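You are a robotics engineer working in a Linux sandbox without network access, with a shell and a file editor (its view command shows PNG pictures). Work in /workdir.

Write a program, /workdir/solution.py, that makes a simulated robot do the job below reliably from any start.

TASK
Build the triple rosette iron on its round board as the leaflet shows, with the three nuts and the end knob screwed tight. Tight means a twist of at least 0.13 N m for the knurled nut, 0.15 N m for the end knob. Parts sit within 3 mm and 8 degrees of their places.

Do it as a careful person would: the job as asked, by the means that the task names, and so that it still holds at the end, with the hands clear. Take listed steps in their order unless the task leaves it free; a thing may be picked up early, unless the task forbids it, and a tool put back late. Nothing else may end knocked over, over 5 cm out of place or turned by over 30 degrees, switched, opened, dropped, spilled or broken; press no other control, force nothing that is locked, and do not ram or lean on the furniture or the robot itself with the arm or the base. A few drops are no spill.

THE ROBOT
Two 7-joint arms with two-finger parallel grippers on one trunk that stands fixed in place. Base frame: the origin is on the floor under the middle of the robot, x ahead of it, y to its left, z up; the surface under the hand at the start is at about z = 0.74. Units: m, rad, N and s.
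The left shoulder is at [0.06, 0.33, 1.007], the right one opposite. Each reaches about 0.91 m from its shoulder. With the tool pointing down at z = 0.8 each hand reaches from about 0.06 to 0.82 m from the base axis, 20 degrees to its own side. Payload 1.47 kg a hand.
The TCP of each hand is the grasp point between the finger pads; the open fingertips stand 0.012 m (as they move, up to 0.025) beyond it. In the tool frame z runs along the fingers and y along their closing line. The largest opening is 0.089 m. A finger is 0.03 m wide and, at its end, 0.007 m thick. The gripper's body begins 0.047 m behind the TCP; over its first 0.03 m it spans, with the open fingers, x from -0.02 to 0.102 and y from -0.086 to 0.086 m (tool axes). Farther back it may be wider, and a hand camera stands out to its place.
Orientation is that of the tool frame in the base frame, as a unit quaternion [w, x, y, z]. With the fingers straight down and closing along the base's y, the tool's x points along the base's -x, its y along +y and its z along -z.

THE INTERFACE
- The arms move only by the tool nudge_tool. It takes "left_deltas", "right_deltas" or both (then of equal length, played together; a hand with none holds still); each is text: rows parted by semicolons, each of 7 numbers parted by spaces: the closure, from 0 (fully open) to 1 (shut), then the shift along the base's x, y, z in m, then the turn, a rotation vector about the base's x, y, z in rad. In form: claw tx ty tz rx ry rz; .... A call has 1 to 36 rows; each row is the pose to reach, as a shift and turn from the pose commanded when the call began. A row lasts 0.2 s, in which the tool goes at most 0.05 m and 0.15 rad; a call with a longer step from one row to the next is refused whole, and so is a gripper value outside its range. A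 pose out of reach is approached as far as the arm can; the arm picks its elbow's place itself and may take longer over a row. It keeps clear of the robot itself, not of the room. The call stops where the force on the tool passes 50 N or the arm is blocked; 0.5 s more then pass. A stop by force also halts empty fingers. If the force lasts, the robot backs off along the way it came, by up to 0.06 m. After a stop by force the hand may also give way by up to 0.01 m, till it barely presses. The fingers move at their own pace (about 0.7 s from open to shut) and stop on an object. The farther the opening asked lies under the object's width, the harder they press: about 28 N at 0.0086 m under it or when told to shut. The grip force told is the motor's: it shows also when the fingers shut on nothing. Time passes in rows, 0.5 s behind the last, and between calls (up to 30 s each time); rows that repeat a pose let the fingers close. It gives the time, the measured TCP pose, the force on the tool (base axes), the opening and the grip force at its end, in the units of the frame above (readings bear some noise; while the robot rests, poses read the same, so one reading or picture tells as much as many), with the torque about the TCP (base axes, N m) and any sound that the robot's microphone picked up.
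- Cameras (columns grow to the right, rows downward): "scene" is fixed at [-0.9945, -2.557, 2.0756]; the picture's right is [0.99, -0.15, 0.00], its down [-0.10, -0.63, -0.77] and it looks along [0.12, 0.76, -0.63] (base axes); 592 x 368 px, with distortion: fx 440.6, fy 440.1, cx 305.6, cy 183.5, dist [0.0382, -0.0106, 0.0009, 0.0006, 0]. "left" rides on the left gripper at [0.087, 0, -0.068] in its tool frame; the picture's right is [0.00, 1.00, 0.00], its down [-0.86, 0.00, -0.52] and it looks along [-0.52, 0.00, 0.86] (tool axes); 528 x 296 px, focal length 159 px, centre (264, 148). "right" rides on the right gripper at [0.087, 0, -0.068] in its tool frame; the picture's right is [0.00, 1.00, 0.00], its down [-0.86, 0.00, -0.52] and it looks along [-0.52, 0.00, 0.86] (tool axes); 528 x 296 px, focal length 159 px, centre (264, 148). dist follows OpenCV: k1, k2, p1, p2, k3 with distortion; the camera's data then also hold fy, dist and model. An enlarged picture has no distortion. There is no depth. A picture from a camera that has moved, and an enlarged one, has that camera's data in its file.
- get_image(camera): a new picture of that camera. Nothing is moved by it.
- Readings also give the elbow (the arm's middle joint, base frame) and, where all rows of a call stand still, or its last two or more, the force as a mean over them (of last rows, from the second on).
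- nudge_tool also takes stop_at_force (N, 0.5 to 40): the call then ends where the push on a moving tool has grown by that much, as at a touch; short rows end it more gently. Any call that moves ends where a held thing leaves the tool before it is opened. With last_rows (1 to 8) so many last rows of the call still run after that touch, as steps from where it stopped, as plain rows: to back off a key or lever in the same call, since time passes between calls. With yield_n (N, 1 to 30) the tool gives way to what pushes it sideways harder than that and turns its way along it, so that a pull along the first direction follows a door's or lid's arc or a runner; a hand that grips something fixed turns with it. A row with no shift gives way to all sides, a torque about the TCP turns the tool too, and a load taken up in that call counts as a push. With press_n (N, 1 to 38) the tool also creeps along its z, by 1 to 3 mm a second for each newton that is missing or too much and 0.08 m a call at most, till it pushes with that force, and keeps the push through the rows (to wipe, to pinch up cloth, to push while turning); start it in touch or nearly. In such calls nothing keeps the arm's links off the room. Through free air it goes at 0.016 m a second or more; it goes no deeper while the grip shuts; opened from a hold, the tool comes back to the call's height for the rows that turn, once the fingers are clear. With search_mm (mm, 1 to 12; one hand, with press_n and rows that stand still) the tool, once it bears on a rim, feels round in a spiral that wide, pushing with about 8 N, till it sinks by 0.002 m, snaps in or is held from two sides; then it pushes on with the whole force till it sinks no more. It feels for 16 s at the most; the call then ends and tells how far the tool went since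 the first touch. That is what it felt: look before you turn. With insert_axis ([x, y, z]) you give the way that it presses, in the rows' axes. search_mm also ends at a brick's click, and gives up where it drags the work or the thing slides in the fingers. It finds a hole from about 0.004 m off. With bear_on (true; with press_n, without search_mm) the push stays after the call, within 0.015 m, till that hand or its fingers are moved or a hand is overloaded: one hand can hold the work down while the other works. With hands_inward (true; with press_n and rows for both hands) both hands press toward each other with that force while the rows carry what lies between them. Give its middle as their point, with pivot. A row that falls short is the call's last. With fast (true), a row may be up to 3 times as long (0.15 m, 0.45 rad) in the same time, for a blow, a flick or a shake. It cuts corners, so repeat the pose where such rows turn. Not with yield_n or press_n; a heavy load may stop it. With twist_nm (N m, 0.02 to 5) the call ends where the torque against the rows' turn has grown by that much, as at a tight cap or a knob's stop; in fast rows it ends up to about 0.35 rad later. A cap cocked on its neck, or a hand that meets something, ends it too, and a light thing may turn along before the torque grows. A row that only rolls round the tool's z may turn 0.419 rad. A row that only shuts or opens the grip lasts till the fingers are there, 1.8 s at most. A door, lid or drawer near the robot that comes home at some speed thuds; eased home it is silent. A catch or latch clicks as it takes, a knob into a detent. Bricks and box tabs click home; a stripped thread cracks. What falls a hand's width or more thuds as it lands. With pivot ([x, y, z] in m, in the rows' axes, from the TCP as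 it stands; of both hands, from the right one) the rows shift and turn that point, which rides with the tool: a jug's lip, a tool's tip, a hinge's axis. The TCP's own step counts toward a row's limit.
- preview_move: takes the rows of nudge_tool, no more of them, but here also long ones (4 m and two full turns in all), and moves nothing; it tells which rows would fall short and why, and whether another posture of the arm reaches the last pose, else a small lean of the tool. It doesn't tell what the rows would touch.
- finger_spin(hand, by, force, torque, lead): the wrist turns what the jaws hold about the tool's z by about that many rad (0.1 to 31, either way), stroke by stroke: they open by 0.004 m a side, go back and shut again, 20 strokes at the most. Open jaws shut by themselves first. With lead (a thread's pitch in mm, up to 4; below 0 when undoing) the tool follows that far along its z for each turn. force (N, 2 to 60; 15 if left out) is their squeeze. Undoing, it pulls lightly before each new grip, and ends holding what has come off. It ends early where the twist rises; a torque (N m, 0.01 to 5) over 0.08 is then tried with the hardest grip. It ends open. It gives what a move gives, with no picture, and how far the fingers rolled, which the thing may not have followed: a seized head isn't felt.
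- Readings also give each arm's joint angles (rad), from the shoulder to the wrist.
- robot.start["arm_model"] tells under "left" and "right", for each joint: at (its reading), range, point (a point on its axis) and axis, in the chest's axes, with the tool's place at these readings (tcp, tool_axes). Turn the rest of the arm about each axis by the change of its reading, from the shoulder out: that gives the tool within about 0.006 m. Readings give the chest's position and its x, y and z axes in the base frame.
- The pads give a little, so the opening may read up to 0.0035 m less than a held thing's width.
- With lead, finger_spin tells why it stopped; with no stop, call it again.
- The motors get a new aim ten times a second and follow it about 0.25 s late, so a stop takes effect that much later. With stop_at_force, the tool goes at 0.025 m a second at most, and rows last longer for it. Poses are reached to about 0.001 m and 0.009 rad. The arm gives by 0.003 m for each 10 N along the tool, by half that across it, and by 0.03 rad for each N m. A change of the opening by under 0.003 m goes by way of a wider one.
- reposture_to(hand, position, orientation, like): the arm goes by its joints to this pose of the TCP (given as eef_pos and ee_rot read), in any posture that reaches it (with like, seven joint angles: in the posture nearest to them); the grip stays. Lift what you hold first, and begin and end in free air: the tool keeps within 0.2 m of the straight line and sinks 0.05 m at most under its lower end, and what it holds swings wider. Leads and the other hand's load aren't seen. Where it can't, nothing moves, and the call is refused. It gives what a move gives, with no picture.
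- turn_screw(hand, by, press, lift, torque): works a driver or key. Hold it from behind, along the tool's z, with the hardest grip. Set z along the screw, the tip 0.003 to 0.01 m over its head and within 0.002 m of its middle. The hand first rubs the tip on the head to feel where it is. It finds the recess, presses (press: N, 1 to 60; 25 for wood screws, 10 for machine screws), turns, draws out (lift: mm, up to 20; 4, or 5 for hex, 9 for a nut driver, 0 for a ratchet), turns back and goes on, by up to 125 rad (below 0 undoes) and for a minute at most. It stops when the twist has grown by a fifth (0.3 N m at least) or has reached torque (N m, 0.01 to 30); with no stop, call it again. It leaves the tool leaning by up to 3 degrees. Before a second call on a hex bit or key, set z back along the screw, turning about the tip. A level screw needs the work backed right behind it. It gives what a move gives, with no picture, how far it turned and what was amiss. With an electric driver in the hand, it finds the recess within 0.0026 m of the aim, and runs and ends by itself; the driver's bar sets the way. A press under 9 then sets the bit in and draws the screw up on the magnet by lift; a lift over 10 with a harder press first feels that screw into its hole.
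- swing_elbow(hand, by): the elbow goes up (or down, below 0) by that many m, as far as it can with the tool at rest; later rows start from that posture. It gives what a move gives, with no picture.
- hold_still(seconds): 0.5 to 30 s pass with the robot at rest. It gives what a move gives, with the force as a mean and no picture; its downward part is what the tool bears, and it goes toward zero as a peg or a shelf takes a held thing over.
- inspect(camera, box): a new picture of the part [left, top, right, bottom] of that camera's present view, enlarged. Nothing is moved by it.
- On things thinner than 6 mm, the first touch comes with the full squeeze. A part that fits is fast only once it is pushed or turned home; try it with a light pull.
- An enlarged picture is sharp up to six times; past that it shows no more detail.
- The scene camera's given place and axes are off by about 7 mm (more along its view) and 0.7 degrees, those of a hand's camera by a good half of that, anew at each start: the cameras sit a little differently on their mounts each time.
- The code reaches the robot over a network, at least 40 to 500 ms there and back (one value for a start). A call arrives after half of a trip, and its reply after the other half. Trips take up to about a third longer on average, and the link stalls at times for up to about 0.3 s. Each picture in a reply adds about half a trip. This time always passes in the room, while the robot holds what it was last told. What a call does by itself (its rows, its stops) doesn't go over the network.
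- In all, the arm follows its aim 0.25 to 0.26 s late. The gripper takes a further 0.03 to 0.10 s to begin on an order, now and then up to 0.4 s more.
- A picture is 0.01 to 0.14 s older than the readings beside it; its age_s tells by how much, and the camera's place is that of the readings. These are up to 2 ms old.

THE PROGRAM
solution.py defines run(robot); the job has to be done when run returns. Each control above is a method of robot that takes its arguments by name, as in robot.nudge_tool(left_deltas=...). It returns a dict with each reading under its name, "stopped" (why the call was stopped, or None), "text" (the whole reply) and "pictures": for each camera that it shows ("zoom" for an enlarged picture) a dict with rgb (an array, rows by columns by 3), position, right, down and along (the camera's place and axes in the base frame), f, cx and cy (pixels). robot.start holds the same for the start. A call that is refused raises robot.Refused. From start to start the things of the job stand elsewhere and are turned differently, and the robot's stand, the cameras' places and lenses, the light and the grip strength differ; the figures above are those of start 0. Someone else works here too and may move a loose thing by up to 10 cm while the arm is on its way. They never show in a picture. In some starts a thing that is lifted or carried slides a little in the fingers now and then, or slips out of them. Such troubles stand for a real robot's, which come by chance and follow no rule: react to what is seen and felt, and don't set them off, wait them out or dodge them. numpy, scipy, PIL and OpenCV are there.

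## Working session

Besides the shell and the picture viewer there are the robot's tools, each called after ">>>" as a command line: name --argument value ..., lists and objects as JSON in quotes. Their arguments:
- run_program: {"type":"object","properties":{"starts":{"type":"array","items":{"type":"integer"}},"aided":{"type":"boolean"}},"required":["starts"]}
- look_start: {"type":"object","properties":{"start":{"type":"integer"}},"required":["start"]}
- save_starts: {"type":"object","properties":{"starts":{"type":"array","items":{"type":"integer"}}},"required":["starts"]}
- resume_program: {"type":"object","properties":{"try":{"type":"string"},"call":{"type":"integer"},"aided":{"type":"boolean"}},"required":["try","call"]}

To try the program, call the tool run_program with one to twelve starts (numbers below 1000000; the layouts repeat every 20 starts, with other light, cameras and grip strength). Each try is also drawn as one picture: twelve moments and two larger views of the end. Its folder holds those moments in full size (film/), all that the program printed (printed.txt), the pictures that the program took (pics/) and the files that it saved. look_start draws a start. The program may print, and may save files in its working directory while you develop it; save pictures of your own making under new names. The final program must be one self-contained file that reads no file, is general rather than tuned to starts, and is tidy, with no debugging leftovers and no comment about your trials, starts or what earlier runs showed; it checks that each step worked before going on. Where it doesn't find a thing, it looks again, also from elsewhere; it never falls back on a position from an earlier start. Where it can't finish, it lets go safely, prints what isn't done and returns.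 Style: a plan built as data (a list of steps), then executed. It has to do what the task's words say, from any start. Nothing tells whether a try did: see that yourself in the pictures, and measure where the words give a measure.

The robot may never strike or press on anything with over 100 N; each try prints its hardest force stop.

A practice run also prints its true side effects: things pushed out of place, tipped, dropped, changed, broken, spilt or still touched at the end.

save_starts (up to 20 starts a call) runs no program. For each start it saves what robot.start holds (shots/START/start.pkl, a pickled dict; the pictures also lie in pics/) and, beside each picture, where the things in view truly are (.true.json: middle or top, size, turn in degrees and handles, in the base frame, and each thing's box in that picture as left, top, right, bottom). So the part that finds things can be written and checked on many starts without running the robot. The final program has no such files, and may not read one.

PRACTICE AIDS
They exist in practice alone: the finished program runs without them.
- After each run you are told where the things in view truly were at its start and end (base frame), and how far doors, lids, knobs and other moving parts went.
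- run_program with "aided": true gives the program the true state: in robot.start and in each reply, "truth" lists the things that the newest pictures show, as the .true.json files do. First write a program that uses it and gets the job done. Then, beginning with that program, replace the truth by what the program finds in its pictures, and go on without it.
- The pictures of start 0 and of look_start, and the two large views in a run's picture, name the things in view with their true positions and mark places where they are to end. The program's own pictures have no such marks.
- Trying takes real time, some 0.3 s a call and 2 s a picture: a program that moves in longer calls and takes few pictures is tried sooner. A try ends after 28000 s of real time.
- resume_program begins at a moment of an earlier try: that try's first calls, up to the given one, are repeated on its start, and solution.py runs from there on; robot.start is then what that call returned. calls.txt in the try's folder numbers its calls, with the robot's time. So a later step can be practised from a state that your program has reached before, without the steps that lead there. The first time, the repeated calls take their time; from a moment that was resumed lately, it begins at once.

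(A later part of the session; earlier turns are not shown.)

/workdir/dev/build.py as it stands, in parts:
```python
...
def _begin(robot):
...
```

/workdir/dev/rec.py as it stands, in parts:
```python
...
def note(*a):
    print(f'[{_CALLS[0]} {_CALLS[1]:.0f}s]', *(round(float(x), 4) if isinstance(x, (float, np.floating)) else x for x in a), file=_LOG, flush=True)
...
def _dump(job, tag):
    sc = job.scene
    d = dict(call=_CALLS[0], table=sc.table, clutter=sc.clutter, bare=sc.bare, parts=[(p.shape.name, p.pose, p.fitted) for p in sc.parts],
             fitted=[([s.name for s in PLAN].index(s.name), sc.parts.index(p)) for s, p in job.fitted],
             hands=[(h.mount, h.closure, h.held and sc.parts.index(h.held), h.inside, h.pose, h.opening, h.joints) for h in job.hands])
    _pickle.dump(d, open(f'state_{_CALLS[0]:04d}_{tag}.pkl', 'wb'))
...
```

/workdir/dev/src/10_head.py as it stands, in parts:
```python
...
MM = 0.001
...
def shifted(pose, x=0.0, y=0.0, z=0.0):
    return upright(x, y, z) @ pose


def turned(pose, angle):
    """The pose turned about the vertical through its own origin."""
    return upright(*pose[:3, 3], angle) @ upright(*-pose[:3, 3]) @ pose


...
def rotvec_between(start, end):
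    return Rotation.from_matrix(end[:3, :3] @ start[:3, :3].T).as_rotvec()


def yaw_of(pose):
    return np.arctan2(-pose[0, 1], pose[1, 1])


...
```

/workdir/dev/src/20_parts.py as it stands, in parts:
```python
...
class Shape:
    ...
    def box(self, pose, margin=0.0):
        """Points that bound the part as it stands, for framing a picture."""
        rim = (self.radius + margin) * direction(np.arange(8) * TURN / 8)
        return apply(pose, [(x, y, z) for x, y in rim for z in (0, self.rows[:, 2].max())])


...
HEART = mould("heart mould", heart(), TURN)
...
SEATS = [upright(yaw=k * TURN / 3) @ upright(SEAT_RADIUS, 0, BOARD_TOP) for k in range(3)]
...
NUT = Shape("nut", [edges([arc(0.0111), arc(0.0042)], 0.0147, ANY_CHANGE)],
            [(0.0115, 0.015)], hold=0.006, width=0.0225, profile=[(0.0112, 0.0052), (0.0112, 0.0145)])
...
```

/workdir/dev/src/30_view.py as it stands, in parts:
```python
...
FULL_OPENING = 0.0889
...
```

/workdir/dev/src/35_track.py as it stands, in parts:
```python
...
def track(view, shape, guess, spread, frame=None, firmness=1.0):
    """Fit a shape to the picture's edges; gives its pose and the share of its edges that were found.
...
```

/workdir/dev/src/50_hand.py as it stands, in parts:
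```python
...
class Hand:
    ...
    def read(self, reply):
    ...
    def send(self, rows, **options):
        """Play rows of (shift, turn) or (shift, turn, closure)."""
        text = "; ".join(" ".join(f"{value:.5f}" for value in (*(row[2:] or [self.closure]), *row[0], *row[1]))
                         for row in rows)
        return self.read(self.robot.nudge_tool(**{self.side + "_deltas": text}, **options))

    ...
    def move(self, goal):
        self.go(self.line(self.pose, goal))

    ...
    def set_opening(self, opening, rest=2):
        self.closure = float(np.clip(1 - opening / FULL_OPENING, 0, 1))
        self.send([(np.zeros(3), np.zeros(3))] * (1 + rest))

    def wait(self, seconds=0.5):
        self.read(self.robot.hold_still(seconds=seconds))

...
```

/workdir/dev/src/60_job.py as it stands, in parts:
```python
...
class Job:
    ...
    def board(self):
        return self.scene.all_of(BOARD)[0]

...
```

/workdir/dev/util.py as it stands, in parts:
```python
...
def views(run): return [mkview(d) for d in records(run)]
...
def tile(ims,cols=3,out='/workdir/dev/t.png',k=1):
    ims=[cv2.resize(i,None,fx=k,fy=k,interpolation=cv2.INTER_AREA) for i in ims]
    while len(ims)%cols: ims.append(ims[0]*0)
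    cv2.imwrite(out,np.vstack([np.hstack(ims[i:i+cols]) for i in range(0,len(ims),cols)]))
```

```bash
cd /workdir/runs/010_start4 && cut -c1-260 log.txt | head -24; head -18 texts.txt | grep -v '^left\|^chest' | cut -c1-500
```

```text
[158 0s] ['stopped', 'text', 't', 'left_eef_pos', 'left_ee_rot', 'left_ft_force', 'left_torque', 'left_width', 'left_grip_force', 'left_joint angles', 'left_elbow', 'right_eef_pos', 'right_ee_rot', 'right_ft_force', 'right_torque', 'right_width', 'right_grip_f
[159 276s] turn [0.6001 0.0972 0.8264] -0.9408 [-0.7  0.3  1.9] [0.0, 0.02, 0.01] 0.0228 None
[160 278s] back [0.6003 0.097  0.8257] -0.3419 [ 0.1 -0.1  0.1] [0.01, 0.02, 0.02] 0.0312 None
[161 278s] nut 0 0.9351 [0.6005 0.0967 0.7971]
[162 280s] shut [0.5997 0.0972 0.8248] -0.3419 [ 0.18  0.19 -0.03] [0.01, 0.01, 0.01] 0.0231 None
[163 281s] turn [0.6    0.0973 0.8247] -0.947 [-1.4 -0.9  3. ] [-0.04, 0.04, 0.02] 0.0231 None
[164 283s] back [0.5995 0.0975 0.8225] -0.3419 [-0.7  0.6 -0.6] [-0.02, -0.02, -0.03] 0.0311 None
[165 284s] shut [0.5999 0.0973 0.8228] -0.3438 [ 0.23 -0.12  0.02] [-0.02, 0.02, 0.03] 0.0228 None
[166 286s] turn [0.6001 0.0971 0.8225] -0.947 [-2.  -0.8  3.8] [-0.02, 0.05, 0.02] 0.0228 None
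[167 287s] back [0.6008 0.0976 0.8215] -0.3438 [ 0.2  1.1 -0.6] [0.03, -0.04, 0.01] 0.0307 None
[168 289s] shut [0.6005 0.0978 0.8216] -0.3438 [-0.41 -0.19  0.34] [0.04, 0.0, -0.01] 0.0225 None
[169 291s] turn [0.6003 0.0981 0.8215] -0.9425 [-0.9 -1.4  2.6] [-0.07, 0.04, 0.0] 0.0225 None
[170 292s] back [0.6    0.0975 0.8196] -0.3419 [0.3 0.5 0.1] [-0.05, -0.03, 0.02] 0.0307 None
[171 292s] nut 1 0.7958 [0.6007 0.0974 0.7945]
[172 294s] shut [0.6001 0.0976 0.8195] -0.3438 [0.26 0.52 0.15] [0.04, 0.0, 0.0] 0.0227 None
[173 296s] turn [0.6003 0.0977 0.8194] -0.9443 [-1.2 -1.7  3.8] [-0.03, 0.01, 0.02] 0.0227 None
[174 297s] back [0.6003 0.0976 0.8176] -0.3419 [-1.1 -0.2 -0.3] [-0.03, 0.01, -0.01] 0.0309 None
[175 299s] shut [0.6004 0.0977 0.8185] -0.3419 [-0.08  0.06  0.39] [-0.02, 0.0, 0.03] 0.023 None
[176 301s] turn [0.6006 0.0978 0.8184] -0.9453 [-1.7 -0.4  3.3] [-0.03, 0.05, 0.04] 0.023 None
[177 302s] back [0.6006 0.0973 0.8162] -0.3396 [ 0.1 -0.4  0.2] [0.0, 0.0, 0.0] 0.0304 None
[178 303s] shut [0.6006 0.0975 0.8163] -0.3396 [0.18 0.24 0.16] [-0.04, 0.02, 0.01] 0.0229 None
[179 305s] turn [0.6007 0.0976 0.8162] -0.9471 [-1.9 -0.7  2.7] [-0.03, 0.05, 0.03] 0.0229 None
[180 307s] back [0.6001 0.0977 0.8142] -0.3419 [0.3 1.1 1.4] [0.02, -0.01, 0.0] 0.0305 None
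[181 307s] nut 2 0.8793 [0.6004 0.0976 0.7947]
#159 nudge_tool {'right_deltas': '..000 -0.60000; 0.84814 0.00000 0.00000 0.00000 0.00000 0.00000 -0.60000', 'press_n': 3, 'twist_nm': 0.15} 
 t: 276.3
right_eef_pos: [0.6001, 0.0972, 0.8264]
right_ee_rot: [0.004, 0.453, 0.891, -0.006]
right_ft_force: [-0.7, 0.3, 1.9]
right_torque: [0.0, 0.02, 0.01]
right_width: 0.0228
right_grip_force: 24.7
right_joint angles: [0.426, 1.002, 0.475, 1.005, -0.435, 1.229, -1.346]
right_elbow: [0.299, -0.1962, 1.1244]
```

```bash
cd /workdir/runs/010_start4 && cut -c1-200 log.txt | tail -17; cd /workdir/dev; python - <<'E'
from util import *
V=views('../runs/010_start4')
tile([v.rgb[...,::-1] for v in V],2)
E
```

```text
[182 309s] shut [0.6001 0.0978 0.8144] -0.3458 [-0.22  0.18  0.04] [0.01, 0.01, 0.03] 0.0224 None
[183 310s] turn [0.6003 0.0979 0.8143] -0.9444 [-1.7 -0.8  3.3] [-0.02, 0.01, -0.01] 0.0224 None
[184 312s] back [0.5999 0.0973 0.8115] -0.3419 [-0.4 -0.6  0.1] [0.0, 0.01, 0.01] 0.0312 None
[185 314s] shut [0.6003 0.0972 0.8117] -0.3438 [-0.27  0.   -0.09] [-0.02, -0.02, 0.01] 0.0229 None
[186 315s] turn [0.5998 0.0972 0.8119] -0.4007 [ 0.4 -0.1  0.2] [0.0, -0.03, 0.01] 0.0217 stopped in row 2 (right hand): the torque grew by the amount asked; the commanded pose is now the measured one
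[187 316s] back [0.6003 0.0975 0.812 ] 0.1983 [-0.1  0.2  0.2] [-0.04, -0.05, -0.03] 0.0308 None
[188 318s] shut [0.6002 0.0979 0.8127] 0.1983 [-0.67 -0.13  1.82] [0.07, -0.02, -0.06] 0.0216 None
[189 320s] turn [0.6006 0.0967 0.8125] -0.3396 [-0.3  0.3 -0.3] [-0.02, -0.05, 0.04] 0.0216 stopped in row 5 (right hand): the torque grew by the amount asked; the commanded pose is now the measured o
[190 322s] back [0.6001 0.097  0.8126] 0.2546 [0.6 1.  0.2] [-0.05, -0.02, -0.01] 0.0305 None
[191 322s] nut 3 0.6026 [0.6003 0.0972 0.7929]
[192 324s] shut [0.6004 0.0979 0.8133] 0.2506 [0.65 2.03 0.51] [0.0, 0.07, -0.21] 0.0216 None
[193 325s] turn [0.601  0.0952 0.8123] -0.3438 [ 1.3 -1.4  1.7] [0.05, 0.0, 0.11] 0.0216 None
[194 327s] back [0.6007 0.0962 0.812 ] 0.2566 [-0.5  0.2 -0.4] [-0.02, 0.05, -0.03] 0.0309 None
[195 329s] shut [0.6005 0.0973 0.8128] 0.2467 [0.49 2.04 0.32] [0.05, 0.05, -0.13] 0.0215 None
[196 330s] turn [0.6012 0.0958 0.8122] -0.3419 [-0.2 -1.8  2.8] [0.07, -0.01, 0.09] 0.0215 None
[197 332s] back [0.6008 0.0966 0.8098] 0.2526 [-0.8  0.4  0.4] [-0.01, -0.03, -0.03] 0.0308 None
[198 334s] shut [0.6011 0.0968 0.8107] 0.2526 [1.37 2.02 0.  ] [0.06, -0.04, -0.15] 0.0221 None
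```

View /workdir/dev/t.png

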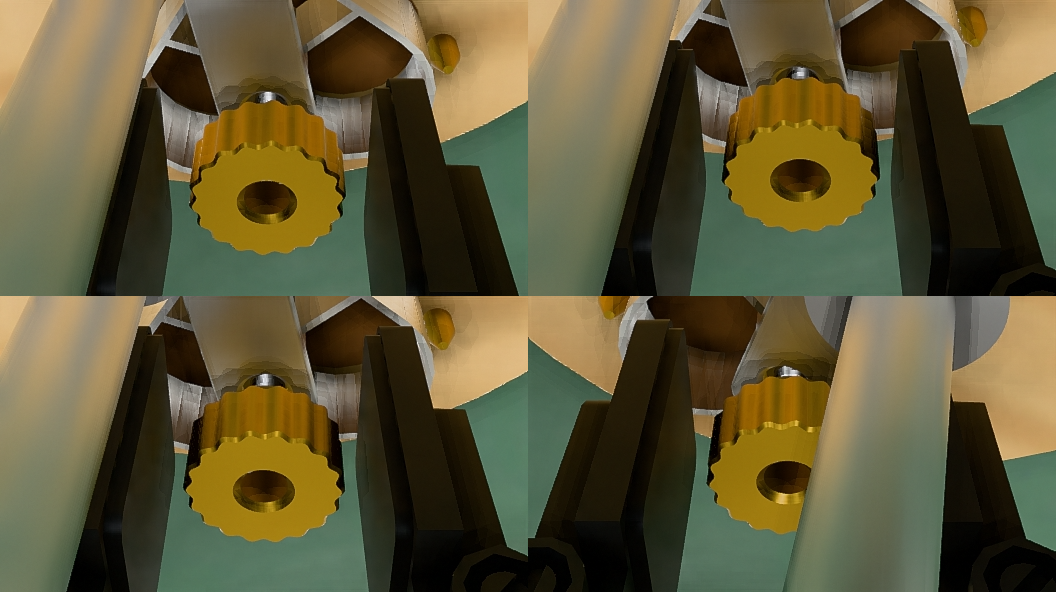

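```bash
cd /workdir/dev && cat > m2.py <<'E'

def run(robot):
    robot, job = _begin(robot)
    hand = job.hands[1]
    shut = hand.closure; opened = 1 - 0.031 / FULL_OPENING
    nut = hand.pose @ hand.inside
    home = hand.pose.copy()
    def show(tag):
        r = hand.reply
        note(tag, hand.pose[:3, 3], yaw_of(hand.pose), hand.force, r['right_torque'], hand.opening, r['stopped'])
    def look():
        v = hand.look(NUT.box(nut, 0.012))
        p, q = track(v, NUT, nut, (0.5 * MM, 0.5 * MM, 4 * MM, 0, 0, 0))
        note('nut', v.index, q, p[:3, 3])
        return p
    def strokes(n, push):
        rows = []
        def row(a, dz, c):
            p = shifted(turned(home, -a), z=-dz)
            rows.append((p[:3, 3] - hand.pose[:3, 3], rotvec_between(hand.pose, p), c))
        for k in range(n):
            row(0, 0, shut); row(0.3, push, shut); row(0.6, push, shut); row(0.6, 0, shut); row(0.6, 0, opened)
            row(0.3, 0, opened); row(0, 0, opened); row(0, 0, opened)
        r = hand.send(rows, twist_nm=0.15); show('strokes')
        return r['stopped']
    for push in (0, 0, 0, 0, 0, 0.001, 0.001, 0.001, 0.001, 0.001):
        if strokes(4, push): break
        nut = look()
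E
python build.py m2.py ../runs/009_start4/state_0158_step4.pkl
```

```text
resume at call 158
```

>>> resume_program --try "009_start4" --call 158

```text
start 4: the program ran to its end; ended at 374 s after 20 calls; force stops 0; side effects: none; picture: runs/011_start4/film.png
truly, at the start (base frame, m): rosette board middle [0.545, 0.104, 0.754], turned -97.0 degrees; heart batter mould middle [0.7, 0.344, 0.759], turned -38.0 degrees; flower batter mould middle [0.435, 0.32, 0.759], turned 28.0 degrees; clover batter mould middle [0.56, 0.307, 0.759], turned 104.0 degrees; three-armed stem middle [0.623, -0.091, 0.812], turned 24.0 degrees; heat guard middle [0.414, -0.35, 0.747], turned -26.0 degrees; wooden grip middle [0.392, -0.038, 0.78], turned -107.0 degrees; knurled nut middle [0.336, 0.053, 0.747], turned -107.0 degrees; knurled nut middle [0.363, 0.132, 0.747], turned 119.0 degrees; knurled nut middle [0.452, -0.065, 0.747], turned 51.0 degrees; end knob middle [0.481, -0.29, 0.75], turned -166.0 degrees; piston rod middle [0.505, -0.358, 0.798], turned 90.0 degrees; pump spring middle [0.585, -0.36, 0.762], turned 90.0 degrees; pump lid middle [0.485, -0.48, 0.751], turned -90.0 degrees; rosette iron leaflet middle [0.832, -0.002, 0.873], turned -88.0 degrees; pump body middle [0.595, -0.48, 0.806], turned -90.0 degrees
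truly, at the end (base frame, m): rosette board middle [0.545, 0.104, 0.754], turned -97.0 degrees; heart batter mould middle [0.596, 0.099, 0.78], turned -106.0 degrees; flower batter mould middle [0.526, 0.154, 0.78], turned 22.0 degrees; clover batter mould middle [0.512, 0.061, 0.78], turned 82.0 degrees; three-armed stem middle [0.541, 0.116, 0.857], turned 22.0 degrees; heat guard middle [0.414, -0.35, 0.747], turned -26.0 degrees; wooden grip middle [0.392, -0.038, 0.78], turned -107.0 degrees; knurled nut middle [0.599, 0.098, 0.799], turned -54.0 degrees; end knob middle [0.481, -0.29, 0.75], turned -166.0 degrees; rosette iron leaflet middle [0.832, -0.002, 0.873], turned -88.0 degrees; wheel spacer middle [0.425, 0.62, 0.745], turned 134.0 degrees; thumb nut middle [0.48, 0.555, 0.75], turned 90.0 degrees; wheel spacer middle [0.425, 0.68, 0.745], turned 123.0 degrees; docker frame middle [0.55, 0.724, 0.842], turned -90.0 degrees
```

```bash
cd /workdir/runs/011_start4 && cut -c1-260 log.txt; head -20 texts.txt | grep -v '^left\|^chest' | cut -c1-500
```

```text
[159 284s] strokes [0.5994 0.0972 0.8272] -0.3438 [0.3 0.3 0.9] [-0.01, 0.02, 0.0] 0.0311 None
[160 284s] nut 0 0.853 [0.5997 0.0968 0.7945]
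[161 294s] strokes [0.6    0.0962 0.8263] -0.3477 [ 0.3 -0.2  0. ] [0.0, 0.0, 0.02] 0.0316 None
[162 294s] nut 1 0.8056 [0.5996 0.0972 0.7934]
[163 304s] strokes [0.5999 0.0967 0.8259] -0.3478 [0.1 0.7 0.3] [0.02, -0.01, -0.01] 0.0314 None
[164 304s] nut 2 0.9382 [0.5994 0.0977 0.7934]
[165 313s] strokes [0.5994 0.0977 0.8275] -0.3458 [0.  0.2 1. ] [0.01, 0.01, -0.03] 0.0309 None
[166 313s] nut 3 0.8943 [0.5992 0.0977 0.793 ]
[167 324s] strokes [0.5998 0.0961 0.8273] -0.3517 [ 0.9  0.3 -0.4] [-0.01, -0.01, 0.02] 0.0314 None
[168 324s] nut 4 0.8166 [0.5986 0.0975 0.7932]
[169 333s] strokes [0.6003 0.097  0.8257] -0.3438 [ 0.   0.2 -0.2] [0.0, 0.0, 0.02] 0.0314 None
[170 333s] nut 5 0.8587 [0.5989 0.0978 0.7932]
[171 344s] strokes [0.6002 0.0964 0.8276] -0.3458 [ 0.9 -0.1  0.2] [0.0, -0.04, -0.01] 0.0314 None
[172 344s] nut 6 0.837 [0.5989 0.098  0.7931]
[173 353s] strokes [0.6002 0.0971 0.8264] -0.3497 [-0.4 -0.4 -0.8] [-0.01, 0.02, 0.01] 0.0307 None
[174 353s] nut 7 0.8475 [0.5983 0.0979 0.7927]
[175 363s] strokes [0.5989 0.0965 0.8261] -0.3497 [-0.4  0.2  0.4] [0.01, -0.06, -0.03] 0.0307 None
[176 363s] nut 8 0.8652 [0.5983 0.0973 0.7919]
[177 373s] strokes [0.5999 0.0972 0.8267] -0.3497 [-0.3  1.   0.9] [0.03, -0.03, 0.01] 0.031 None
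[178 373s] nut 9 0.8756 [0.5985 0.0979 0.7918]
#159 nudge_tool {'right_deltas': '..00000 0.00000; 0.65129 0.00000 0.00000 0.00000 0.00000 0.00000 0.00000', 'twist_nm': 0.15} 
 t: 284.1
right_eef_pos: [0.5994, 0.0972, 0.8272]
right_ee_rot: [0.006, 0.171, 0.985, -0.006]
right_ft_force: [0.3, 0.3, 0.9]
right_torque: [-0.01, 0.02, 0.0]
right_width: 0.0311
right_grip_force: 0.0
right_joint angles: [0.394, 1.005, 0.536, 1.023, -0.492, 1.229, -1.915]
right_elbow: [0.3007, -0.2016, 1.1267]
right joints allow a turn about the tool's z of: [5.411, -1.222]
```

```bash
cd /workdir/dev; python - <<'E'
from util import *
V=views('../runs/011_start4'); W=views('../runs/009_start4')
print([ (i,w.hand.side,round(w.focal)) for i,w in enumerate(W)][12:26])
tile([v.rgb[...,::-1] for v in (V[0],V[9],W[14],W[20],W[37],W[42])],2,k=1.4)
E
ls -la --time-style=full-iso /workdir/runs/011_start4 | head
```

```text
[(12, 'right', 376), (13, 'right', 331), (14, 'right', 330), (15, 'right', 499), (16, 'right', 356), (17, 'right', 401), (18, 'left', 358), (19, 'left', 310), (20, 'left', 353), (21, 'left', 505), (22, 'left', 350), (23, 'left', 408), (24, 'left', 635), (25, 'left', 704)]
total 6056
drwxr-xr-x  4 agent agent    4096 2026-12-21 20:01:36.751085566 +0000 .
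drwxr-xr-x 14 agent agent    4096 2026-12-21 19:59:09.211085566 +0000 ..
-rw-r--r--  1 agent agent    3759 1970-01-01 00:00:00.000000000 +0000 calls.txt
drwxr-xr-x  2 agent agent    4096 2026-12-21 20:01:36.735085566 +0000 film
-rw-r--r--  1 agent agent 1259287 1970-01-01 00:00:00.000000000 +0000 film.png
-rw-r--r--  1 agent agent    1444 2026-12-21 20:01:18.891085566 +0000 log.txt
drwxr-xr-x  2 agent agent    4096 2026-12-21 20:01:18.764541157 +0000 pics
-rw-r--r--  1 agent agent       0 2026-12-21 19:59:09.933870183 +0000 printed.txt
-rw-r--r--  1 agent agent  193031 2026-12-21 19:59:09.219003936 +0000 solution.py
```

View /workdir/dev/t.png

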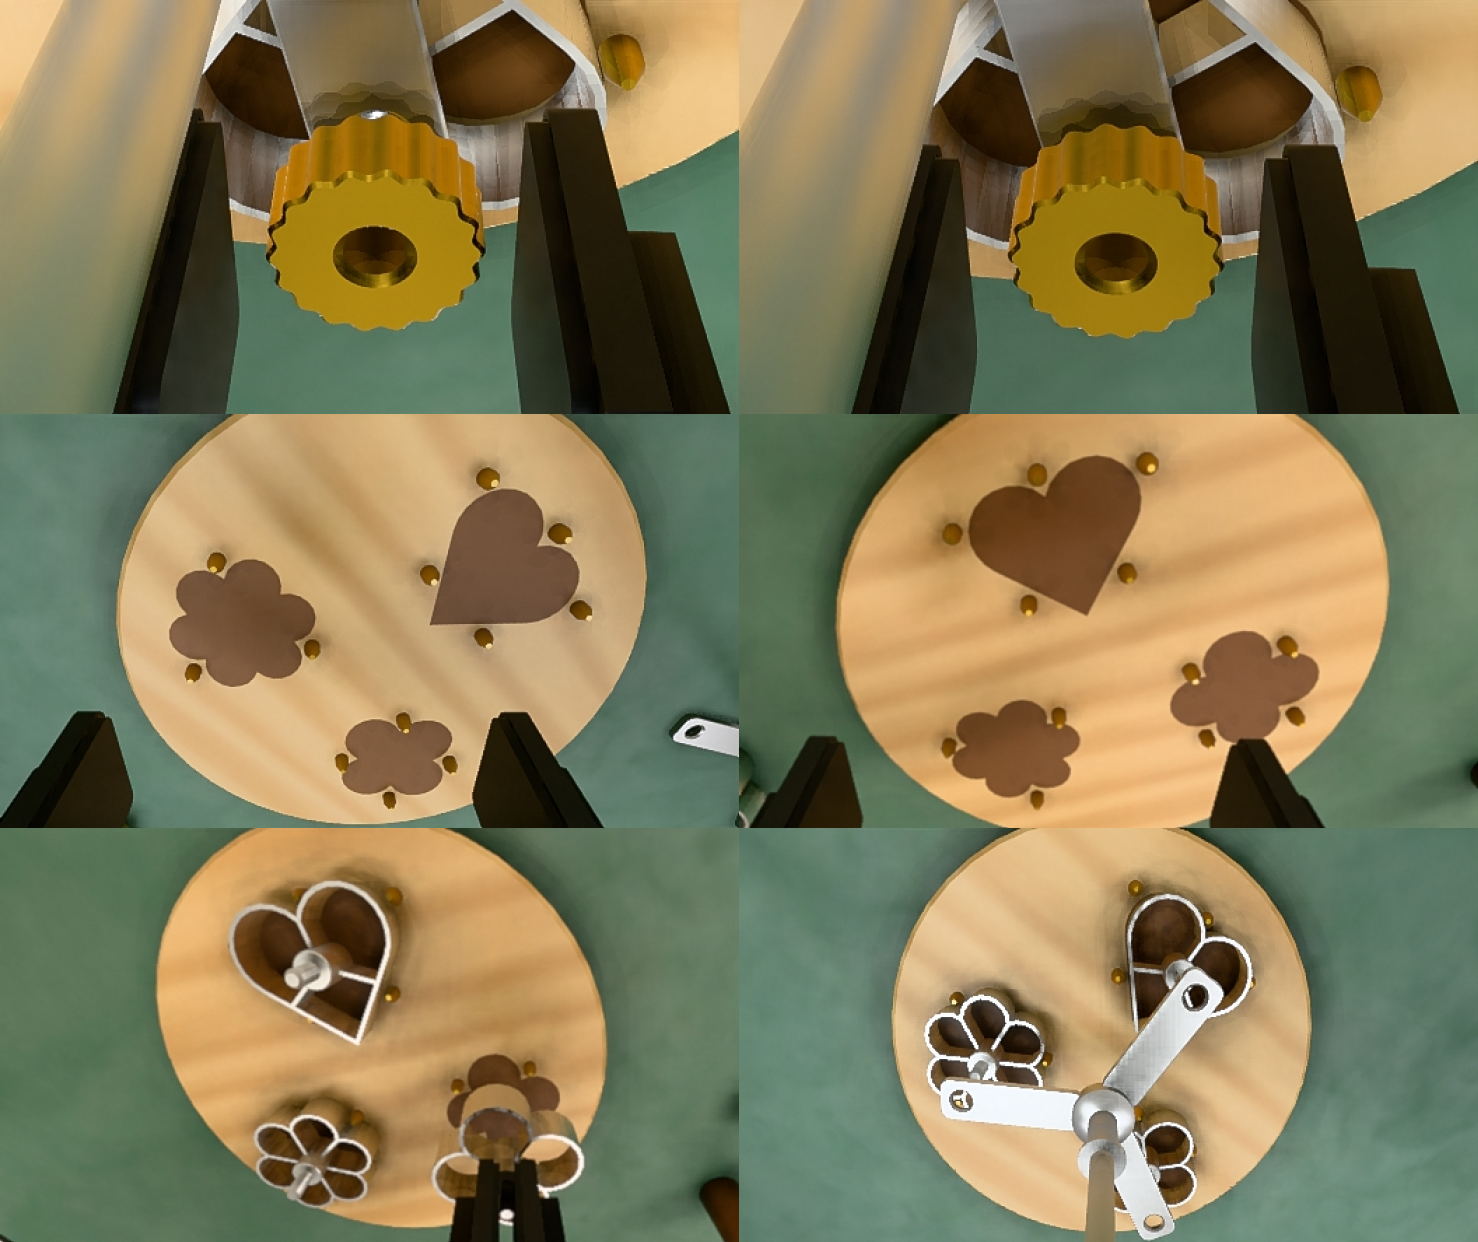

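```bash
cd /workdir/dev && tail -2 ../runs/011_start4/calls.txt && cat > m2.py <<'E'

def run(robot):
    robot, job = _begin(robot)
    hand = job.hands[1]
    shut = hand.closure; opened = 1 - 0.031 / FULL_OPENING
    nut = shifted(hand.pose @ hand.inside, x=-0.001, z=-0.003)
    home = shifted(hand.pose.copy(), x=-0.001, y=0.001, z=-0.003)
    def show(tag):
        r = hand.reply
        note(tag, hand.pose[:3, 3], yaw_of(hand.pose), hand.force, r['right_torque'], hand.opening, r['stopped'])
    def look():
        v = hand.look(NUT.box(nut, 0.022))
        p, q = track(v, NUT, nut, (0.5 * MM, 0.5 * MM, 2 * MM, 0, 0, 0))
        tr = robot.get_image(camera='right')['truth']
        note('nut', v.index, q, p[:3, 3], [(t['name'][:6], t['centre'], t['yaw']) for t in tr if t['name'][:5] in ('heart', 'knurl', 'three')])
        return p
    def strokes(n, twist):
        rows = []
        def row(a, c):
            p = turned(home, -a)
            rows.append((p[:3, 3] - hand.pose[:3, 3], rotvec_between(hand.pose, p), c))
        for k in range(n):
            row(0, shut); row(0.3, shut); row(0.6, shut); row(0.6, shut); row(0.6, opened)
            row(0.3, opened); row(0, opened); row(0, opened)
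        r = hand.send(rows, twist_nm=twist); show('strokes')
        return r['stopped']
    hand.closure = opened
    hand.move(home)
    for k in range(20):
        stop = strokes(4, 0.1)
        home = shifted(home, z=-0.00032)
        if k % 3 == 2 or stop: nut = look()
        if stop: break
    hand.closure = 1.0
    hand.send([(np.zeros(3), np.zeros(3))] * 3); show('hold')
    _dump(job, 'snug')
    for k in range(8):
        if yaw_of(home) - yaw_of(hand.pose) > 0.62: break
        hand.send([(np.zeros(3), np.array([0, 0, -0.02]))] * 4); show('step')
        if abs(hand.reply['right_torque'][2]) > 0.22: break
    look()
    hand.set_opening(0.031); show('open'); look()
E
python build.py m2.py ../runs/009_start4/state_0158_step4.pkl
```

```text
177 373.1 s nudge_tool
178 373.4 s inspect
resume at call 158
```

>>> resume_program --try "011_start4" --call 178 --aided true

```text
start 4: the program ran to its end; ended at 451 s after 26 calls; force stops 0; side effects: none; picture: runs/012_start4/film.png
truly, at the start (base frame, m): rosette board middle [0.545, 0.104, 0.754], turned -97.0 degrees; heart batter mould middle [0.7, 0.344, 0.759], turned -38.0 degrees; flower batter mould middle [0.435, 0.32, 0.759], turned 28.0 degrees; clover batter mould middle [0.56, 0.307, 0.759], turned 104.0 degrees; three-armed stem middle [0.623, -0.091, 0.812], turned 24.0 degrees; heat guard middle [0.414, -0.35, 0.747], turned -26.0 degrees; wooden grip middle [0.392, -0.038, 0.78], turned -107.0 degrees; knurled nut middle [0.336, 0.053, 0.747], turned -107.0 degrees; knurled nut middle [0.363, 0.132, 0.747], turned 119.0 degrees; knurled nut middle [0.452, -0.065, 0.747], turned 51.0 degrees; end knob middle [0.481, -0.29, 0.75], turned -166.0 degrees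; piston rod middle [0.505, -0.358, 0.798], turned 90.0 degrees; pump spring middle [0.585, -0.36, 0.762], turned 90.0 degrees; pump lid middle [0.485, -0.48, 0.751], turned -90.0 degrees; rosette iron leaflet middle [0.832, -0.002, 0.873], turned -88.0 degrees; pump body middle [0.595, -0.48, 0.806], turned -90.0 degrees
truly, at the end (base frame, m): rosette board middle [0.545, 0.104, 0.754], turned -97.0 degrees; heart batter mould middle [0.594, 0.098, 0.78], turned -107.0 degrees; flower batter mould middle [0.526, 0.155, 0.78], turned 22.0 degrees; clover batter mould middle [0.511, 0.063, 0.78], turned 82.0 degrees; three-armed stem middle [0.541, 0.116, 0.857], turned 21.0 degrees; heat guard middle [0.414, -0.35, 0.747], turned -26.0 degrees; wooden grip middle [0.392, -0.038, 0.78], turned -107.0 degrees; knurled nut middle [0.598, 0.097, 0.796], turned 170.0 degrees; end knob middle [0.481, -0.29, 0.75], turned -166.0 degrees; rosette iron leaflet middle [0.832, -0.002, 0.873], turned -88.0 degrees; wheel spacer middle [0.425, 0.62, 0.745], turned 134.0 degrees; thumb nut middle [0.48, 0.555, 0.75], turned 90.0 degrees; wheel spacer middle [0.425, 0.68, 0.745], turned 123.0 degrees; docker frame middle [0.55, 0.724, 0.842], turned -90.0 degrees
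```

```bash
cd /workdir/runs/012_start4 && cut -c1-330 log.txt; grep -i 'sound\|heard\|micro' texts.txt | head
```

```text
[160 385s] strokes [0.5999 0.0968 0.8242] -0.3477 [0.  0.1 0. ] [0.02, 0.0, 0.0] 0.0309 None
[161 394s] strokes [0.5982 0.0975 0.8241] -0.3477 [-0.4  0.4  0.3] [0.01, 0.04, 0.0] 0.0318 None
[162 405s] strokes [0.5989 0.0982 0.8224] -0.3517 [1.  0.4 0.1] [0.05, -0.01, -0.01] 0.031 None
[164 405s] nut 0 0.904 [0.5991 0.0973 0.7901] [('heart ', [0.596, 0.099, 0.78], -105.0), ('three-', [0.541, 0.116, 0.857], 22.0), ('knurle', [0.599, 0.098, 0.798], -117.0)]
[165 415s] strokes [0.599  0.0982 0.8226] -0.3419 [-0.1 -0.4  0.1] [-0.01, -0.01, 0.0] 0.031 None
[166 425s] strokes [0.5986 0.0973 0.8228] -0.3497 [0.5 0.1 0.3] [-0.02, 0.01, -0.02] 0.031 None
[167 434s] strokes [0.5991 0.0982 0.8214] -0.3458 [-0.2 -0.8  0.2] [-0.01, 0.04, 0.02] 0.0314 None
[169 434s] nut 1 0.8774 [0.5992 0.0974 0.7887] [('heart ', [0.596, 0.099, 0.78], -106.0), ('three-', [0.541, 0.116, 0.857], 22.0), ('knurle', [0.599, 0.098, 0.796], -164.0)]
[170 436s] strokes [0.5983 0.0971 0.8218] -0.8647 [ 0.6  0.3 -0.2] [0.05, -0.03, 0.01] 0.0311 stopped in row 5 (right hand): the torque grew by the amount asked; the commanded pose is now the measured one
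[172 436s] nut 2 0.8311 [0.5985 0.0969 0.7889] [('heart ', [0.595, 0.098, 0.78], -106.0), ('three-', [0.541, 0.115, 0.857], 23.0), ('knurle', [0.598, 0.097, 0.796], 173.0)]
[173 439s] hold [0.5979 0.0972 0.8213] -0.8647 [-0.08 -0.08  0.27] [-0.01, 0.01, 0.01] 0.0226 None
[174 440s] step [0.5979 0.0972 0.8213] -0.8799 [-0.05  0.1   0.06] [0.03, -0.01, 0.05] 0.0226 None
[175 442s] step [0.5978 0.0972 0.8213] -0.896 [-0.29 -0.15  0.32] [0.0, 0.04, 0.19] 0.0226 None
[176 443s] step [0.5975 0.0975 0.8214] -0.9157 [-0.21  0.12  0.07] [0.0, -0.02, 0.18] 0.0226 None
[177 445s] step [0.5975 0.0975 0.8214] -0.9381 [ 0.   -0.31 -0.13] [0.0, 0.04, 0.17] 0.0226 None
[178 446s] step [0.5974 0.0975 0.8214] -0.9559 [-0.03 -0.31 -0.1 ] [-0.01, 0.02, 0.22] 0.0226 None
[179 448s] step [0.5974 0.0975 0.8214] -0.9783 [-0.81 -2.01  0.56] [-0.06, 0.0, 0.17] 0.0226 None
[181 448s] nut 3 0.8349 [0.5979 0.0965 0.7885] [('heart ', [0.594, 0.098, 0.78], -108.0), ('three-', [0.541, 0.117, 0.857], 21.0), ('knurle', [0.598, 0.097, 0.796], 169.0)]
[182 450s] open [0.5973 0.0978 0.8217] -0.9783 [-0.45 -0.27  0.15] [0.01, 0.0, 0.02] 0.0308 None
[184 450s] nut 4 0.8355 [0.5978 0.0965 0.789 ] [('heart ', [0.594, 0.098, 0.78], -107.0), ('three-', [0.541, 0.116, 0.857], 21.0), ('knurle', [0.598, 0.097, 0.796], 170.0)]
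```

```bash
cd /workdir/dev
cat > m2.py <<'E'

def run(robot):
    robot, job = _begin(robot)
    hand = job.hands[1]
    shut = hand.closure; opened = 1 - 0.031 / FULL_OPENING
    nut = shifted(hand.pose @ hand.inside, x=-0.001, z=-0.003)
    home = shifted(hand.pose.copy(), x=-0.001, y=0.001, z=-0.003)
    seat = job.board.pose @ SEATS[0]
    def show(tag):
        r = hand.reply
        note(tag, hand.pose[:3, 3], yaw_of(hand.pose), hand.force, r['right_torque'], hand.opening, r['stopped'])
    def look():
        v = hand.look(HEART.box(seat, 0.006))
        p, q = track(v, HEART, seat, (1.5 * MM, 1.5 * MM, 0, 0, 0, 0.2))
        tr = robot.get_image(camera='right')['truth']
        note('heart', v.index, q, p[:3, 3], np.degrees(yaw_of(p)) - 90, [(t['name'][:6], t['centre'], t['yaw']) for t in tr if t['name'][:5] in ('heart', 'knurl', 'roset')])
    def play(seq, **k):
        rows = []
        for a, dz, c in seq:
            p = shifted(turned(home, -a), z=-dz)
            rows.append((p[:3, 3] - hand.pose[:3, 3], rotvec_between(hand.pose, p), c))
        r = hand.send(rows, **k); hand.closure = c; show('play')
        return r['stopped']
    play([(0.3, 0, opened)] * 3); look()
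    play([(0.3, 0, shut), (0.3, 0, shut), (0.22, 0, shut), (0.15, 0, shut), (0.15, 0, shut), (0.15, 0, opened)]); look()
    play([(0.3, 0, opened)] * 3 + [(0.3, 0, shut), (0.3, 0, shut), (0.15, 0, shut), (0.0, 0, shut), (0.0, 0, shut), (0.0, 0, opened)]); look()
    P = 0.003
    one = [(0, 0, shut), (0, P, shut), (0.3, P, shut), (0.6, P, shut), (0.6, 0, shut), (0.6, 0, shut), (0.6, 0, opened), (0.3, 0, opened), (0, 0, opened)]
    for k in range(8):
        stop = play(one * 4, twist_nm=0.08)
        home = shifted(home, z=-0.00038)
        look()
        if stop: break
    hand.closure = 1.0
    hand.send([(np.zeros(3), np.zeros(3))] * 2); show('hold')
    hand.send([(np.array([0, 0, -0.005]), np.zeros(3))] * 4); show('press')
    for k in range(8):
        if yaw_of(home) - yaw_of(hand.pose) > 0.62: break
        hand.send([(np.zeros(3), np.array([0, 0, -0.04]))] * 4); show('step')
        if abs(hand.reply['right_torque'][2]) > 0.35: break
    look()
    hand.send([(np.array([0, 0, 0.005]), np.zeros(3))] * 3); show('unpress')
    hand.set_opening(0.031); show('open'); look()
E
python build.py m2.py ../runs/009_start4/state_0158_step4.pkl
```

```text
resume at call 158
```

>>> resume_program --try "011_start4" --call 178 --aided true

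```text
start 4: the program crashed; ended at 374 s after 1 calls; force stops 0; side effects: none; picture: runs/013_start4/film.png
truly, at the start (base frame, m): rosette board middle [0.545, 0.104, 0.754], turned -97.0 degrees; heart batter mould middle [0.7, 0.344, 0.759], turned -38.0 degrees; flower batter mould middle [0.435, 0.32, 0.759], turned 28.0 degrees; clover batter mould middle [0.56, 0.307, 0.759], turned 104.0 degrees; three-armed stem middle [0.623, -0.091, 0.812], turned 24.0 degrees; heat guard middle [0.414, -0.35, 0.747], turned -26.0 degrees; wooden grip middle [0.392, -0.038, 0.78], turned -107.0 degrees; knurled nut middle [0.336, 0.053, 0.747], turned -107.0 degrees; knurled nut middle [0.363, 0.132, 0.747], turned 119.0 degrees; knurled nut middle [0.452, -0.065, 0.747], turned 51.0 degrees; end knob middle [0.481, -0.29, 0.75], turned -166.0 degrees; piston rod middle [0.505, -0.358, 0.798], turned 90.0 degrees; pump spring middle [0.585, -0.36, 0.762], turned 90.0 degrees; pump lid middle [0.485, -0.48, 0.751], turned -90.0 degrees; rosette iron leaflet middle [0.832, -0.002, 0.873], turned -88.0 degrees; pump body middle [0.595, -0.48, 0.806], turned -90.0 degrees
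truly, at the end (base frame, m): rosette board middle [0.545, 0.104, 0.754], turned -97.0 degrees; heart batter mould middle [0.596, 0.099, 0.78], turned -106.0 degrees; flower batter mould middle [0.525, 0.154, 0.78], turned 22.0 degrees; clover batter mould middle [0.512, 0.061, 0.78], turned 82.0 degrees; three-armed stem middle [0.542, 0.116, 0.857], turned 22.0 degrees; heat guard middle [0.414, -0.35, 0.747], turned -26.0 degrees; wooden grip middle [0.392, -0.038, 0.78], turned -107.0 degrees; knurled nut middle [0.599, 0.098, 0.799], turned -57.0 degrees; end knob middle [0.481, -0.29, 0.75], turned -166.0 degrees; rosette iron leaflet middle [0.832, -0.002, 0.873], turned -88.0 degrees; wheel spacer middle [0.425, 0.62, 0.745], turned 134.0 degrees; thumb nut middle [0.48, 0.555, 0.75], turned 90.0 degrees; wheel spacer middle [0.425, 0.68, 0.745], turned 123.0 degrees; docker frame middle [0.55, 0.724, 0.842], turned -90.0 degrees
Traceback (most recent call last):
  File "solution.py", line 1082, in run
    play([(0.3, 0, opened)] * 3); look()
    ~~~~^^^^^^^^^^^^^^^^^^^^^^^^
  File "solution.py", line 1080, in play
    r = hand.send(rows, **k); hand.closure = c; show('play')
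  File "solution.py", line 655, in send
    return self.read(self.robot.nudge_tool(**{self.side + "_deltas": text}, **options))
                     ~~~~~~~~~~~~~~~~~~~~~^^^^^^^^^^^^^^^^^^^^^^^^^^^^^^^^^^^^^^^^^^^^
  File "solution.py", line 1023, in call
    r = getattr(self._r, name)(**k)
Refused: row 1 steps farther than a row can; nothing moved
```

```bash
cd /workdir/runs/013_start4 && cut -c1-250 log.txt; grep -i 'sound\|heard\|micro' texts.txt | head
```

```text
grep: texts.txt: No such file or directory
```

```bash
cd /workdir/dev && sed -i 's/    play(\[(0.3, 0, opened)\] \* 3); look()/    play([(0, 0, opened)] + [(0.3, 0, opened)] * 3); look()/; s/play(\[(0.3, 0, opened)\] \* 3 + /play([(0.15, 0, opened)] + [(0.3, 0, opened)] * 3 + /; s/    for k in range(8):\n        stop/XX/' m2.py && python - <<'E'
p='m2.py'; s=open(p).read()
s=s.replace("        stop = play(one * 4, twist_nm=0.08)","        if k: play([(0, 0, opened)] * 1)\n        stop = play(one * 4, twist_nm=0.08)".replace("        if k: play([(0, 0, opened)] * 1)\n",""))
open(p,'w').write(s)
E
python build.py m2.py ../runs/009_start4/state_0158_step4.pkl
```

```text
resume at call 158
```

>>> resume_program --try "011_start4" --call 178 --aided true

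```text
start 4: the program ran to its end; ended at 415 s after 31 calls; force stops 0; side effects: none; picture: runs/014_start4/film.png
truly, at the start (base frame, m): rosette board middle [0.545, 0.104, 0.754], turned -97.0 degrees; heart batter mould middle [0.7, 0.344, 0.759], turned -38.0 degrees; flower batter mould middle [0.435, 0.32, 0.759], turned 28.0 degrees; clover batter mould middle [0.56, 0.307, 0.759], turned 104.0 degrees; three-armed stem middle [0.623, -0.091, 0.812], turned 24.0 degrees; heat guard middle [0.414, -0.35, 0.747], turned -26.0 degrees; wooden grip middle [0.392, -0.038, 0.78], turned -107.0 degrees; knurled nut middle [0.336, 0.053, 0.747], turned -107.0 degrees; knurled nut middle [0.363, 0.132, 0.747], turned 119.0 degrees; knurled nut middle [0.452, -0.065, 0.747], turned 51.0 degrees; end knob middle [0.481, -0.29, 0.75], turned -166.0 degrees; piston rod middle [0.505, -0.358, 0.798], turned 90.0 degrees; pump spring middle [0.585, -0.36, 0.762], turned 90.0 degrees; pump lid middle [0.485, -0.48, 0.751], turned -90.0 degrees; rosette iron leaflet middle [0.832, -0.002, 0.873], turned -88.0 degrees; pump body middle [0.595, -0.48, 0.806], turned -90.0 degrees
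truly, at the end (base frame, m): rosette board middle [0.545, 0.104, 0.754], turned -97.0 degrees; heart batter mould middle [0.596, 0.098, 0.78], turned -101.0 degrees; flower batter mould middle [0.525, 0.154, 0.78], turned 22.0 degrees; clover batter mould middle [0.513, 0.061, 0.78], turned 82.0 degrees; three-armed stem middle [0.542, 0.115, 0.857], turned 22.0 degrees; heat guard middle [0.414, -0.35, 0.747], turned -26.0 degrees; wooden grip middle [0.392, -0.038, 0.78], turned -107.0 degrees; knurled nut middle [0.599, 0.097, 0.798], turned 178.0 degrees; end knob middle [0.481, -0.29, 0.75], turned -166.0 degrees; rosette iron leaflet middle [0.832, -0.002, 0.873], turned -88.0 degrees; wheel spacer middle [0.425, 0.62, 0.745], turned 134.0 degrees; thumb nut middle [0.48, 0.555, 0.75], turned 90.0 degrees; wheel spacer middle [0.425, 0.68, 0.745], turned 123.0 degrees; docker frame middle [0.55, 0.724, 0.842], turned -90.0 degrees
```

```bash
cd /workdir/runs/014_start4 && cut -c1-250 log.txt; grep -i 'sound\|heard\|micro' texts.txt | head
```

```text
[159 376s] play [0.5991 0.0983 0.8236] -0.6492 [-0.07 -0.07  0.06] [-0.01, 0.01, 0.02] 0.0312 None
[161 376s] heart 0 0.4306 [0.5991 0.0983 0.7612] -105.8754 [('rosett', [0.545, 0.104, 0.754], -97.0), ('heart ', [0.596, 0.099, 0.78], -106.0), ('knurle', [0.599, 0.098, 0.799], -57.0), ('rosett', [0.832, -0.002, 0.873], -88.0)]
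[162 378s] play [0.5997 0.0974 0.8236] -0.4929 [-0.06 -0.04  0.07] [0.03, 0.04, 0.01] 0.0308 None
[164 378s] heart 1 0.4188 [0.5996 0.0962 0.7612] -97.8967 [('rosett', [0.545, 0.104, 0.754], -97.0), ('heart ', [0.596, 0.097, 0.78], -98.0), ('knurle', [0.6, 0.096, 0.799], -48.0), ('rosett', [0.832, -0.002, 0.873], -88.0)]
[165 382s] play [0.5987 0.0981 0.8238] -0.352 [-0.17 -0.23  0.17] [-0.03, -0.02, 0.04] 0.0308 None
[167 382s] heart 2 0.4011 [0.6002 0.0963 0.7612] -93.0373 [('rosett', [0.545, 0.104, 0.754], -97.0), ('heart ', [0.597, 0.097, 0.78], -93.0), ('knurle', [0.6, 0.096, 0.799], -31.0), ('rosett', [0.832, -0.002, 0.873], -88.0)]
[168 394s] play [0.5987 0.0981 0.8236] -0.3478 [-0.2  1.6  0.4] [0.03, 0.01, 0.04] 0.0312 None
[170 394s] heart 3 0.381 [0.5987 0.0969 0.7612] -101.5128 [('rosett', [0.545, 0.104, 0.754], -97.0), ('heart ', [0.596, 0.098, 0.78], -101.0), ('knurle', [0.599, 0.097, 0.798], -165.0), ('rosett', [0.832, -0.002, 0.873], -88.0)]
[171 396s] play [0.5988 0.0978 0.8239] -0.3497 [ 0.1 -1.4 -1.3] [-0.02, -0.01, -0.02] 0.0223 stopped in row 3 (right hand): the torque grew by the amount asked; the commanded pose is now the measured one
[173 396s] heart 4 0.4147 [0.5994 0.0975 0.7612] -100.8808 [('rosett', [0.545, 0.104, 0.754], -97.0), ('heart ', [0.596, 0.098, 0.78], -101.0), ('knurle', [0.599, 0.098, 0.798], -164.0), ('rosett', [0.832, -0.002, 0.873], -88.0)]
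[174 398s] hold [0.5989 0.0978 0.8239] -0.3497 [ 0.05  0.04 -0.14] [0.0, 0.0, 0.05] 0.0223 None
[175 399s] press [0.5992 0.0981 0.8239] -0.352 [-2.45 -1.65  6.88] [-0.09, 0.1, 0.0] 0.0223 None
[176 401s] step [0.5994 0.0983 0.8238] -0.3924 [-2.59 -1.65  6.6 ] [-0.1, 0.06, 0.01] 0.0223 None
[177 402s] step [0.5995 0.0982 0.8238] -0.4356 [-0.49 -1.02  4.63] [-0.05, -0.02, 0.02] 0.0223 None
[178 404s] step [0.5994 0.0982 0.8238] -0.4681 [-0.32 -1.25  4.62] [-0.07, 0.04, 0.02] 0.0223 None
[179 405s] step [0.5995 0.0983 0.8237] -0.5118 [-0.59 -1.07  4.86] [-0.01, -0.01, 0.02] 0.0223 None
[180 407s] step [0.5994 0.0983 0.8237] -0.5549 [-1.08 -0.74  4.61] [-0.1, 0.1, 0.0] 0.0223 None
[181 408s] step [0.5994 0.0984 0.8237] -0.5865 [-0.91  0.03  5.58] [0.05, 0.01, 0.02] 0.0223 None
[182 410s] step [0.5994 0.0983 0.8236] -0.6346 [-0.4  -0.2   5.28] [-0.04, 0.09, 0.02] 0.0223 None
[183 411s] step [0.5994 0.0983 0.8235] -0.6681 [-0.2  -0.07  5.26] [-0.11, 0.06, 0.0] 0.0223 None
[185 411s] heart 5 0.4076 [0.6001 0.098  0.7612] -101.6932 [('rosett', [0.545, 0.104, 0.754], -97.0), ('heart ', [0.597, 0.099, 0.78], -101.0), ('knurle', [0.6, 0.098, 0.798], 178.0), ('rosett', [0.832, -0.002, 0.873], -88.0)]
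[186 413s] unpress [0.5982 0.0974 0.8236] -0.6663 [ 0.29  0.02 -1.49] [0.03, 0.04, -0.01] 0.0223 None
[187 414s] open [0.5991 0.0975 0.8243] -0.6663 [-0.15  0.25 -0.24] [-0.02, -0.01, 0.0] 0.0311 None
[189 414s] heart 6 0.4123 [0.5995 0.097  0.7612] -101.5647 [('rosett', [0.545, 0.104, 0.754], -97.0), ('heart ', [0.596, 0.098, 0.78], -101.0), ('knurle', [0.599, 0.097, 0.798], 178.0), ('rosett', [0.832, -0.002, 0.873], -88.0)]
```

```bash
cd /workdir/dev && sed -n '191,195p' ../runs/012_start4/calls.txt && cat > m2.py <<'E'

def run(robot):
    robot, job = _begin(robot)
    hand = job.hands[1]
    shut = 1.0; opened = 1 - 0.031 / FULL_OPENING
    seat = job.board.pose @ SEATS[0]
    Z = np.zeros(3)
    def show(tag):
        r = hand.reply
        tr = robot.get_image(camera='right')['truth']
        note(tag, hand.pose[:3, 3], yaw_of(hand.pose), hand.force, r['right_torque'], hand.opening, r['stopped'], [(t['centre'], t['yaw']) for t in tr if t['name'][:5] in ('heart', 'knurl')])
    hand.closure = 1.0
    for k in range(8):
        hand.send([(Z, np.array([0, 0, 0.05]))] * 3); show('back')
    hand.send([(Z, Z)] * 10, press_n=15); show('press')
    for k in range(14):
        if yaw_of(hand.pose) < -0.95: break
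        hand.send([(Z, np.array([0, 0, -0.04]))] * 3); show('step')
        if abs(hand.reply['right_torque'][2]) > 0.35: break
    hand.wait(1); show('wait')
E
python build.py m2.py ../runs/009_start4/state_0158_step4.pkl
```

```text
191 436.7 s inspect
192 437.1 s get_image
193 438.7 s nudge_tool
194 440.2 s nudge_tool
195 441.7 s nudge_tool
resume at call 158
```

>>> resume_program --try "012_start4" --call 193 --aided true

```text
start 4: the program ran to its end; ended at 473 s after 42 calls; force stops 0; side effects: ri nut2 is still touched; picture: runs/015_start4/film.png
truly, at the start (base frame, m): rosette board middle [0.545, 0.104, 0.754], turned -97.0 degrees; heart batter mould middle [0.7, 0.344, 0.759], turned -38.0 degrees; flower batter mould middle [0.435, 0.32, 0.759], turned 28.0 degrees; clover batter mould middle [0.56, 0.307, 0.759], turned 104.0 degrees; three-armed stem middle [0.623, -0.091, 0.812], turned 24.0 degrees; heat guard middle [0.414, -0.35, 0.747], turned -26.0 degrees; wooden grip middle [0.392, -0.038, 0.78], turned -107.0 degrees; knurled nut middle [0.336, 0.053, 0.747], turned -107.0 degrees; knurled nut middle [0.363, 0.132, 0.747], turned 119.0 degrees; knurled nut middle [0.452, -0.065, 0.747], turned 51.0 degrees; end knob middle [0.481, -0.29, 0.75], turned -166.0 degrees; piston rod middle [0.505, -0.358, 0.798], turned 90.0 degrees; pump spring middle [0.585, -0.36, 0.762], turned 90.0 degrees; pump lid middle [0.485, -0.48, 0.751], turned -90.0 degrees; rosette iron leaflet middle [0.832, -0.002, 0.873], turned -88.0 degrees; pump body middle [0.595, -0.48, 0.806], turned -90.0 degrees
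truly, at the end (base frame, m): rosette board middle [0.545, 0.104, 0.754], turned -97.0 degrees; heart batter mould middle [0.597, 0.1, 0.78], turned -106.0 degrees; flower batter mould middle [0.525, 0.155, 0.78], turned 22.0 degrees; clover batter mould middle [0.514, 0.061, 0.78], turned 81.0 degrees; three-armed stem middle [0.542, 0.116, 0.857], turned 23.0 degrees; heat guard middle [0.414, -0.35, 0.747], turned -26.0 degrees; wooden grip middle [0.392, -0.038, 0.78], turned -107.0 degrees; knurled nut middle [0.6, 0.099, 0.796], turned 174.0 degrees; end knob middle [0.481, -0.29, 0.75], turned -166.0 degrees; rosette iron leaflet middle [0.832, -0.002, 0.873], turned -88.0 degrees; wheel spacer middle [0.425, 0.62, 0.745], turned 134.0 degrees; thumb nut middle [0.48, 0.555, 0.75], turned 90.0 degrees; wheel spacer middle [0.425, 0.68, 0.745], turned 123.0 degrees; docker frame middle [0.55, 0.724, 0.842], turned -90.0 degrees
```

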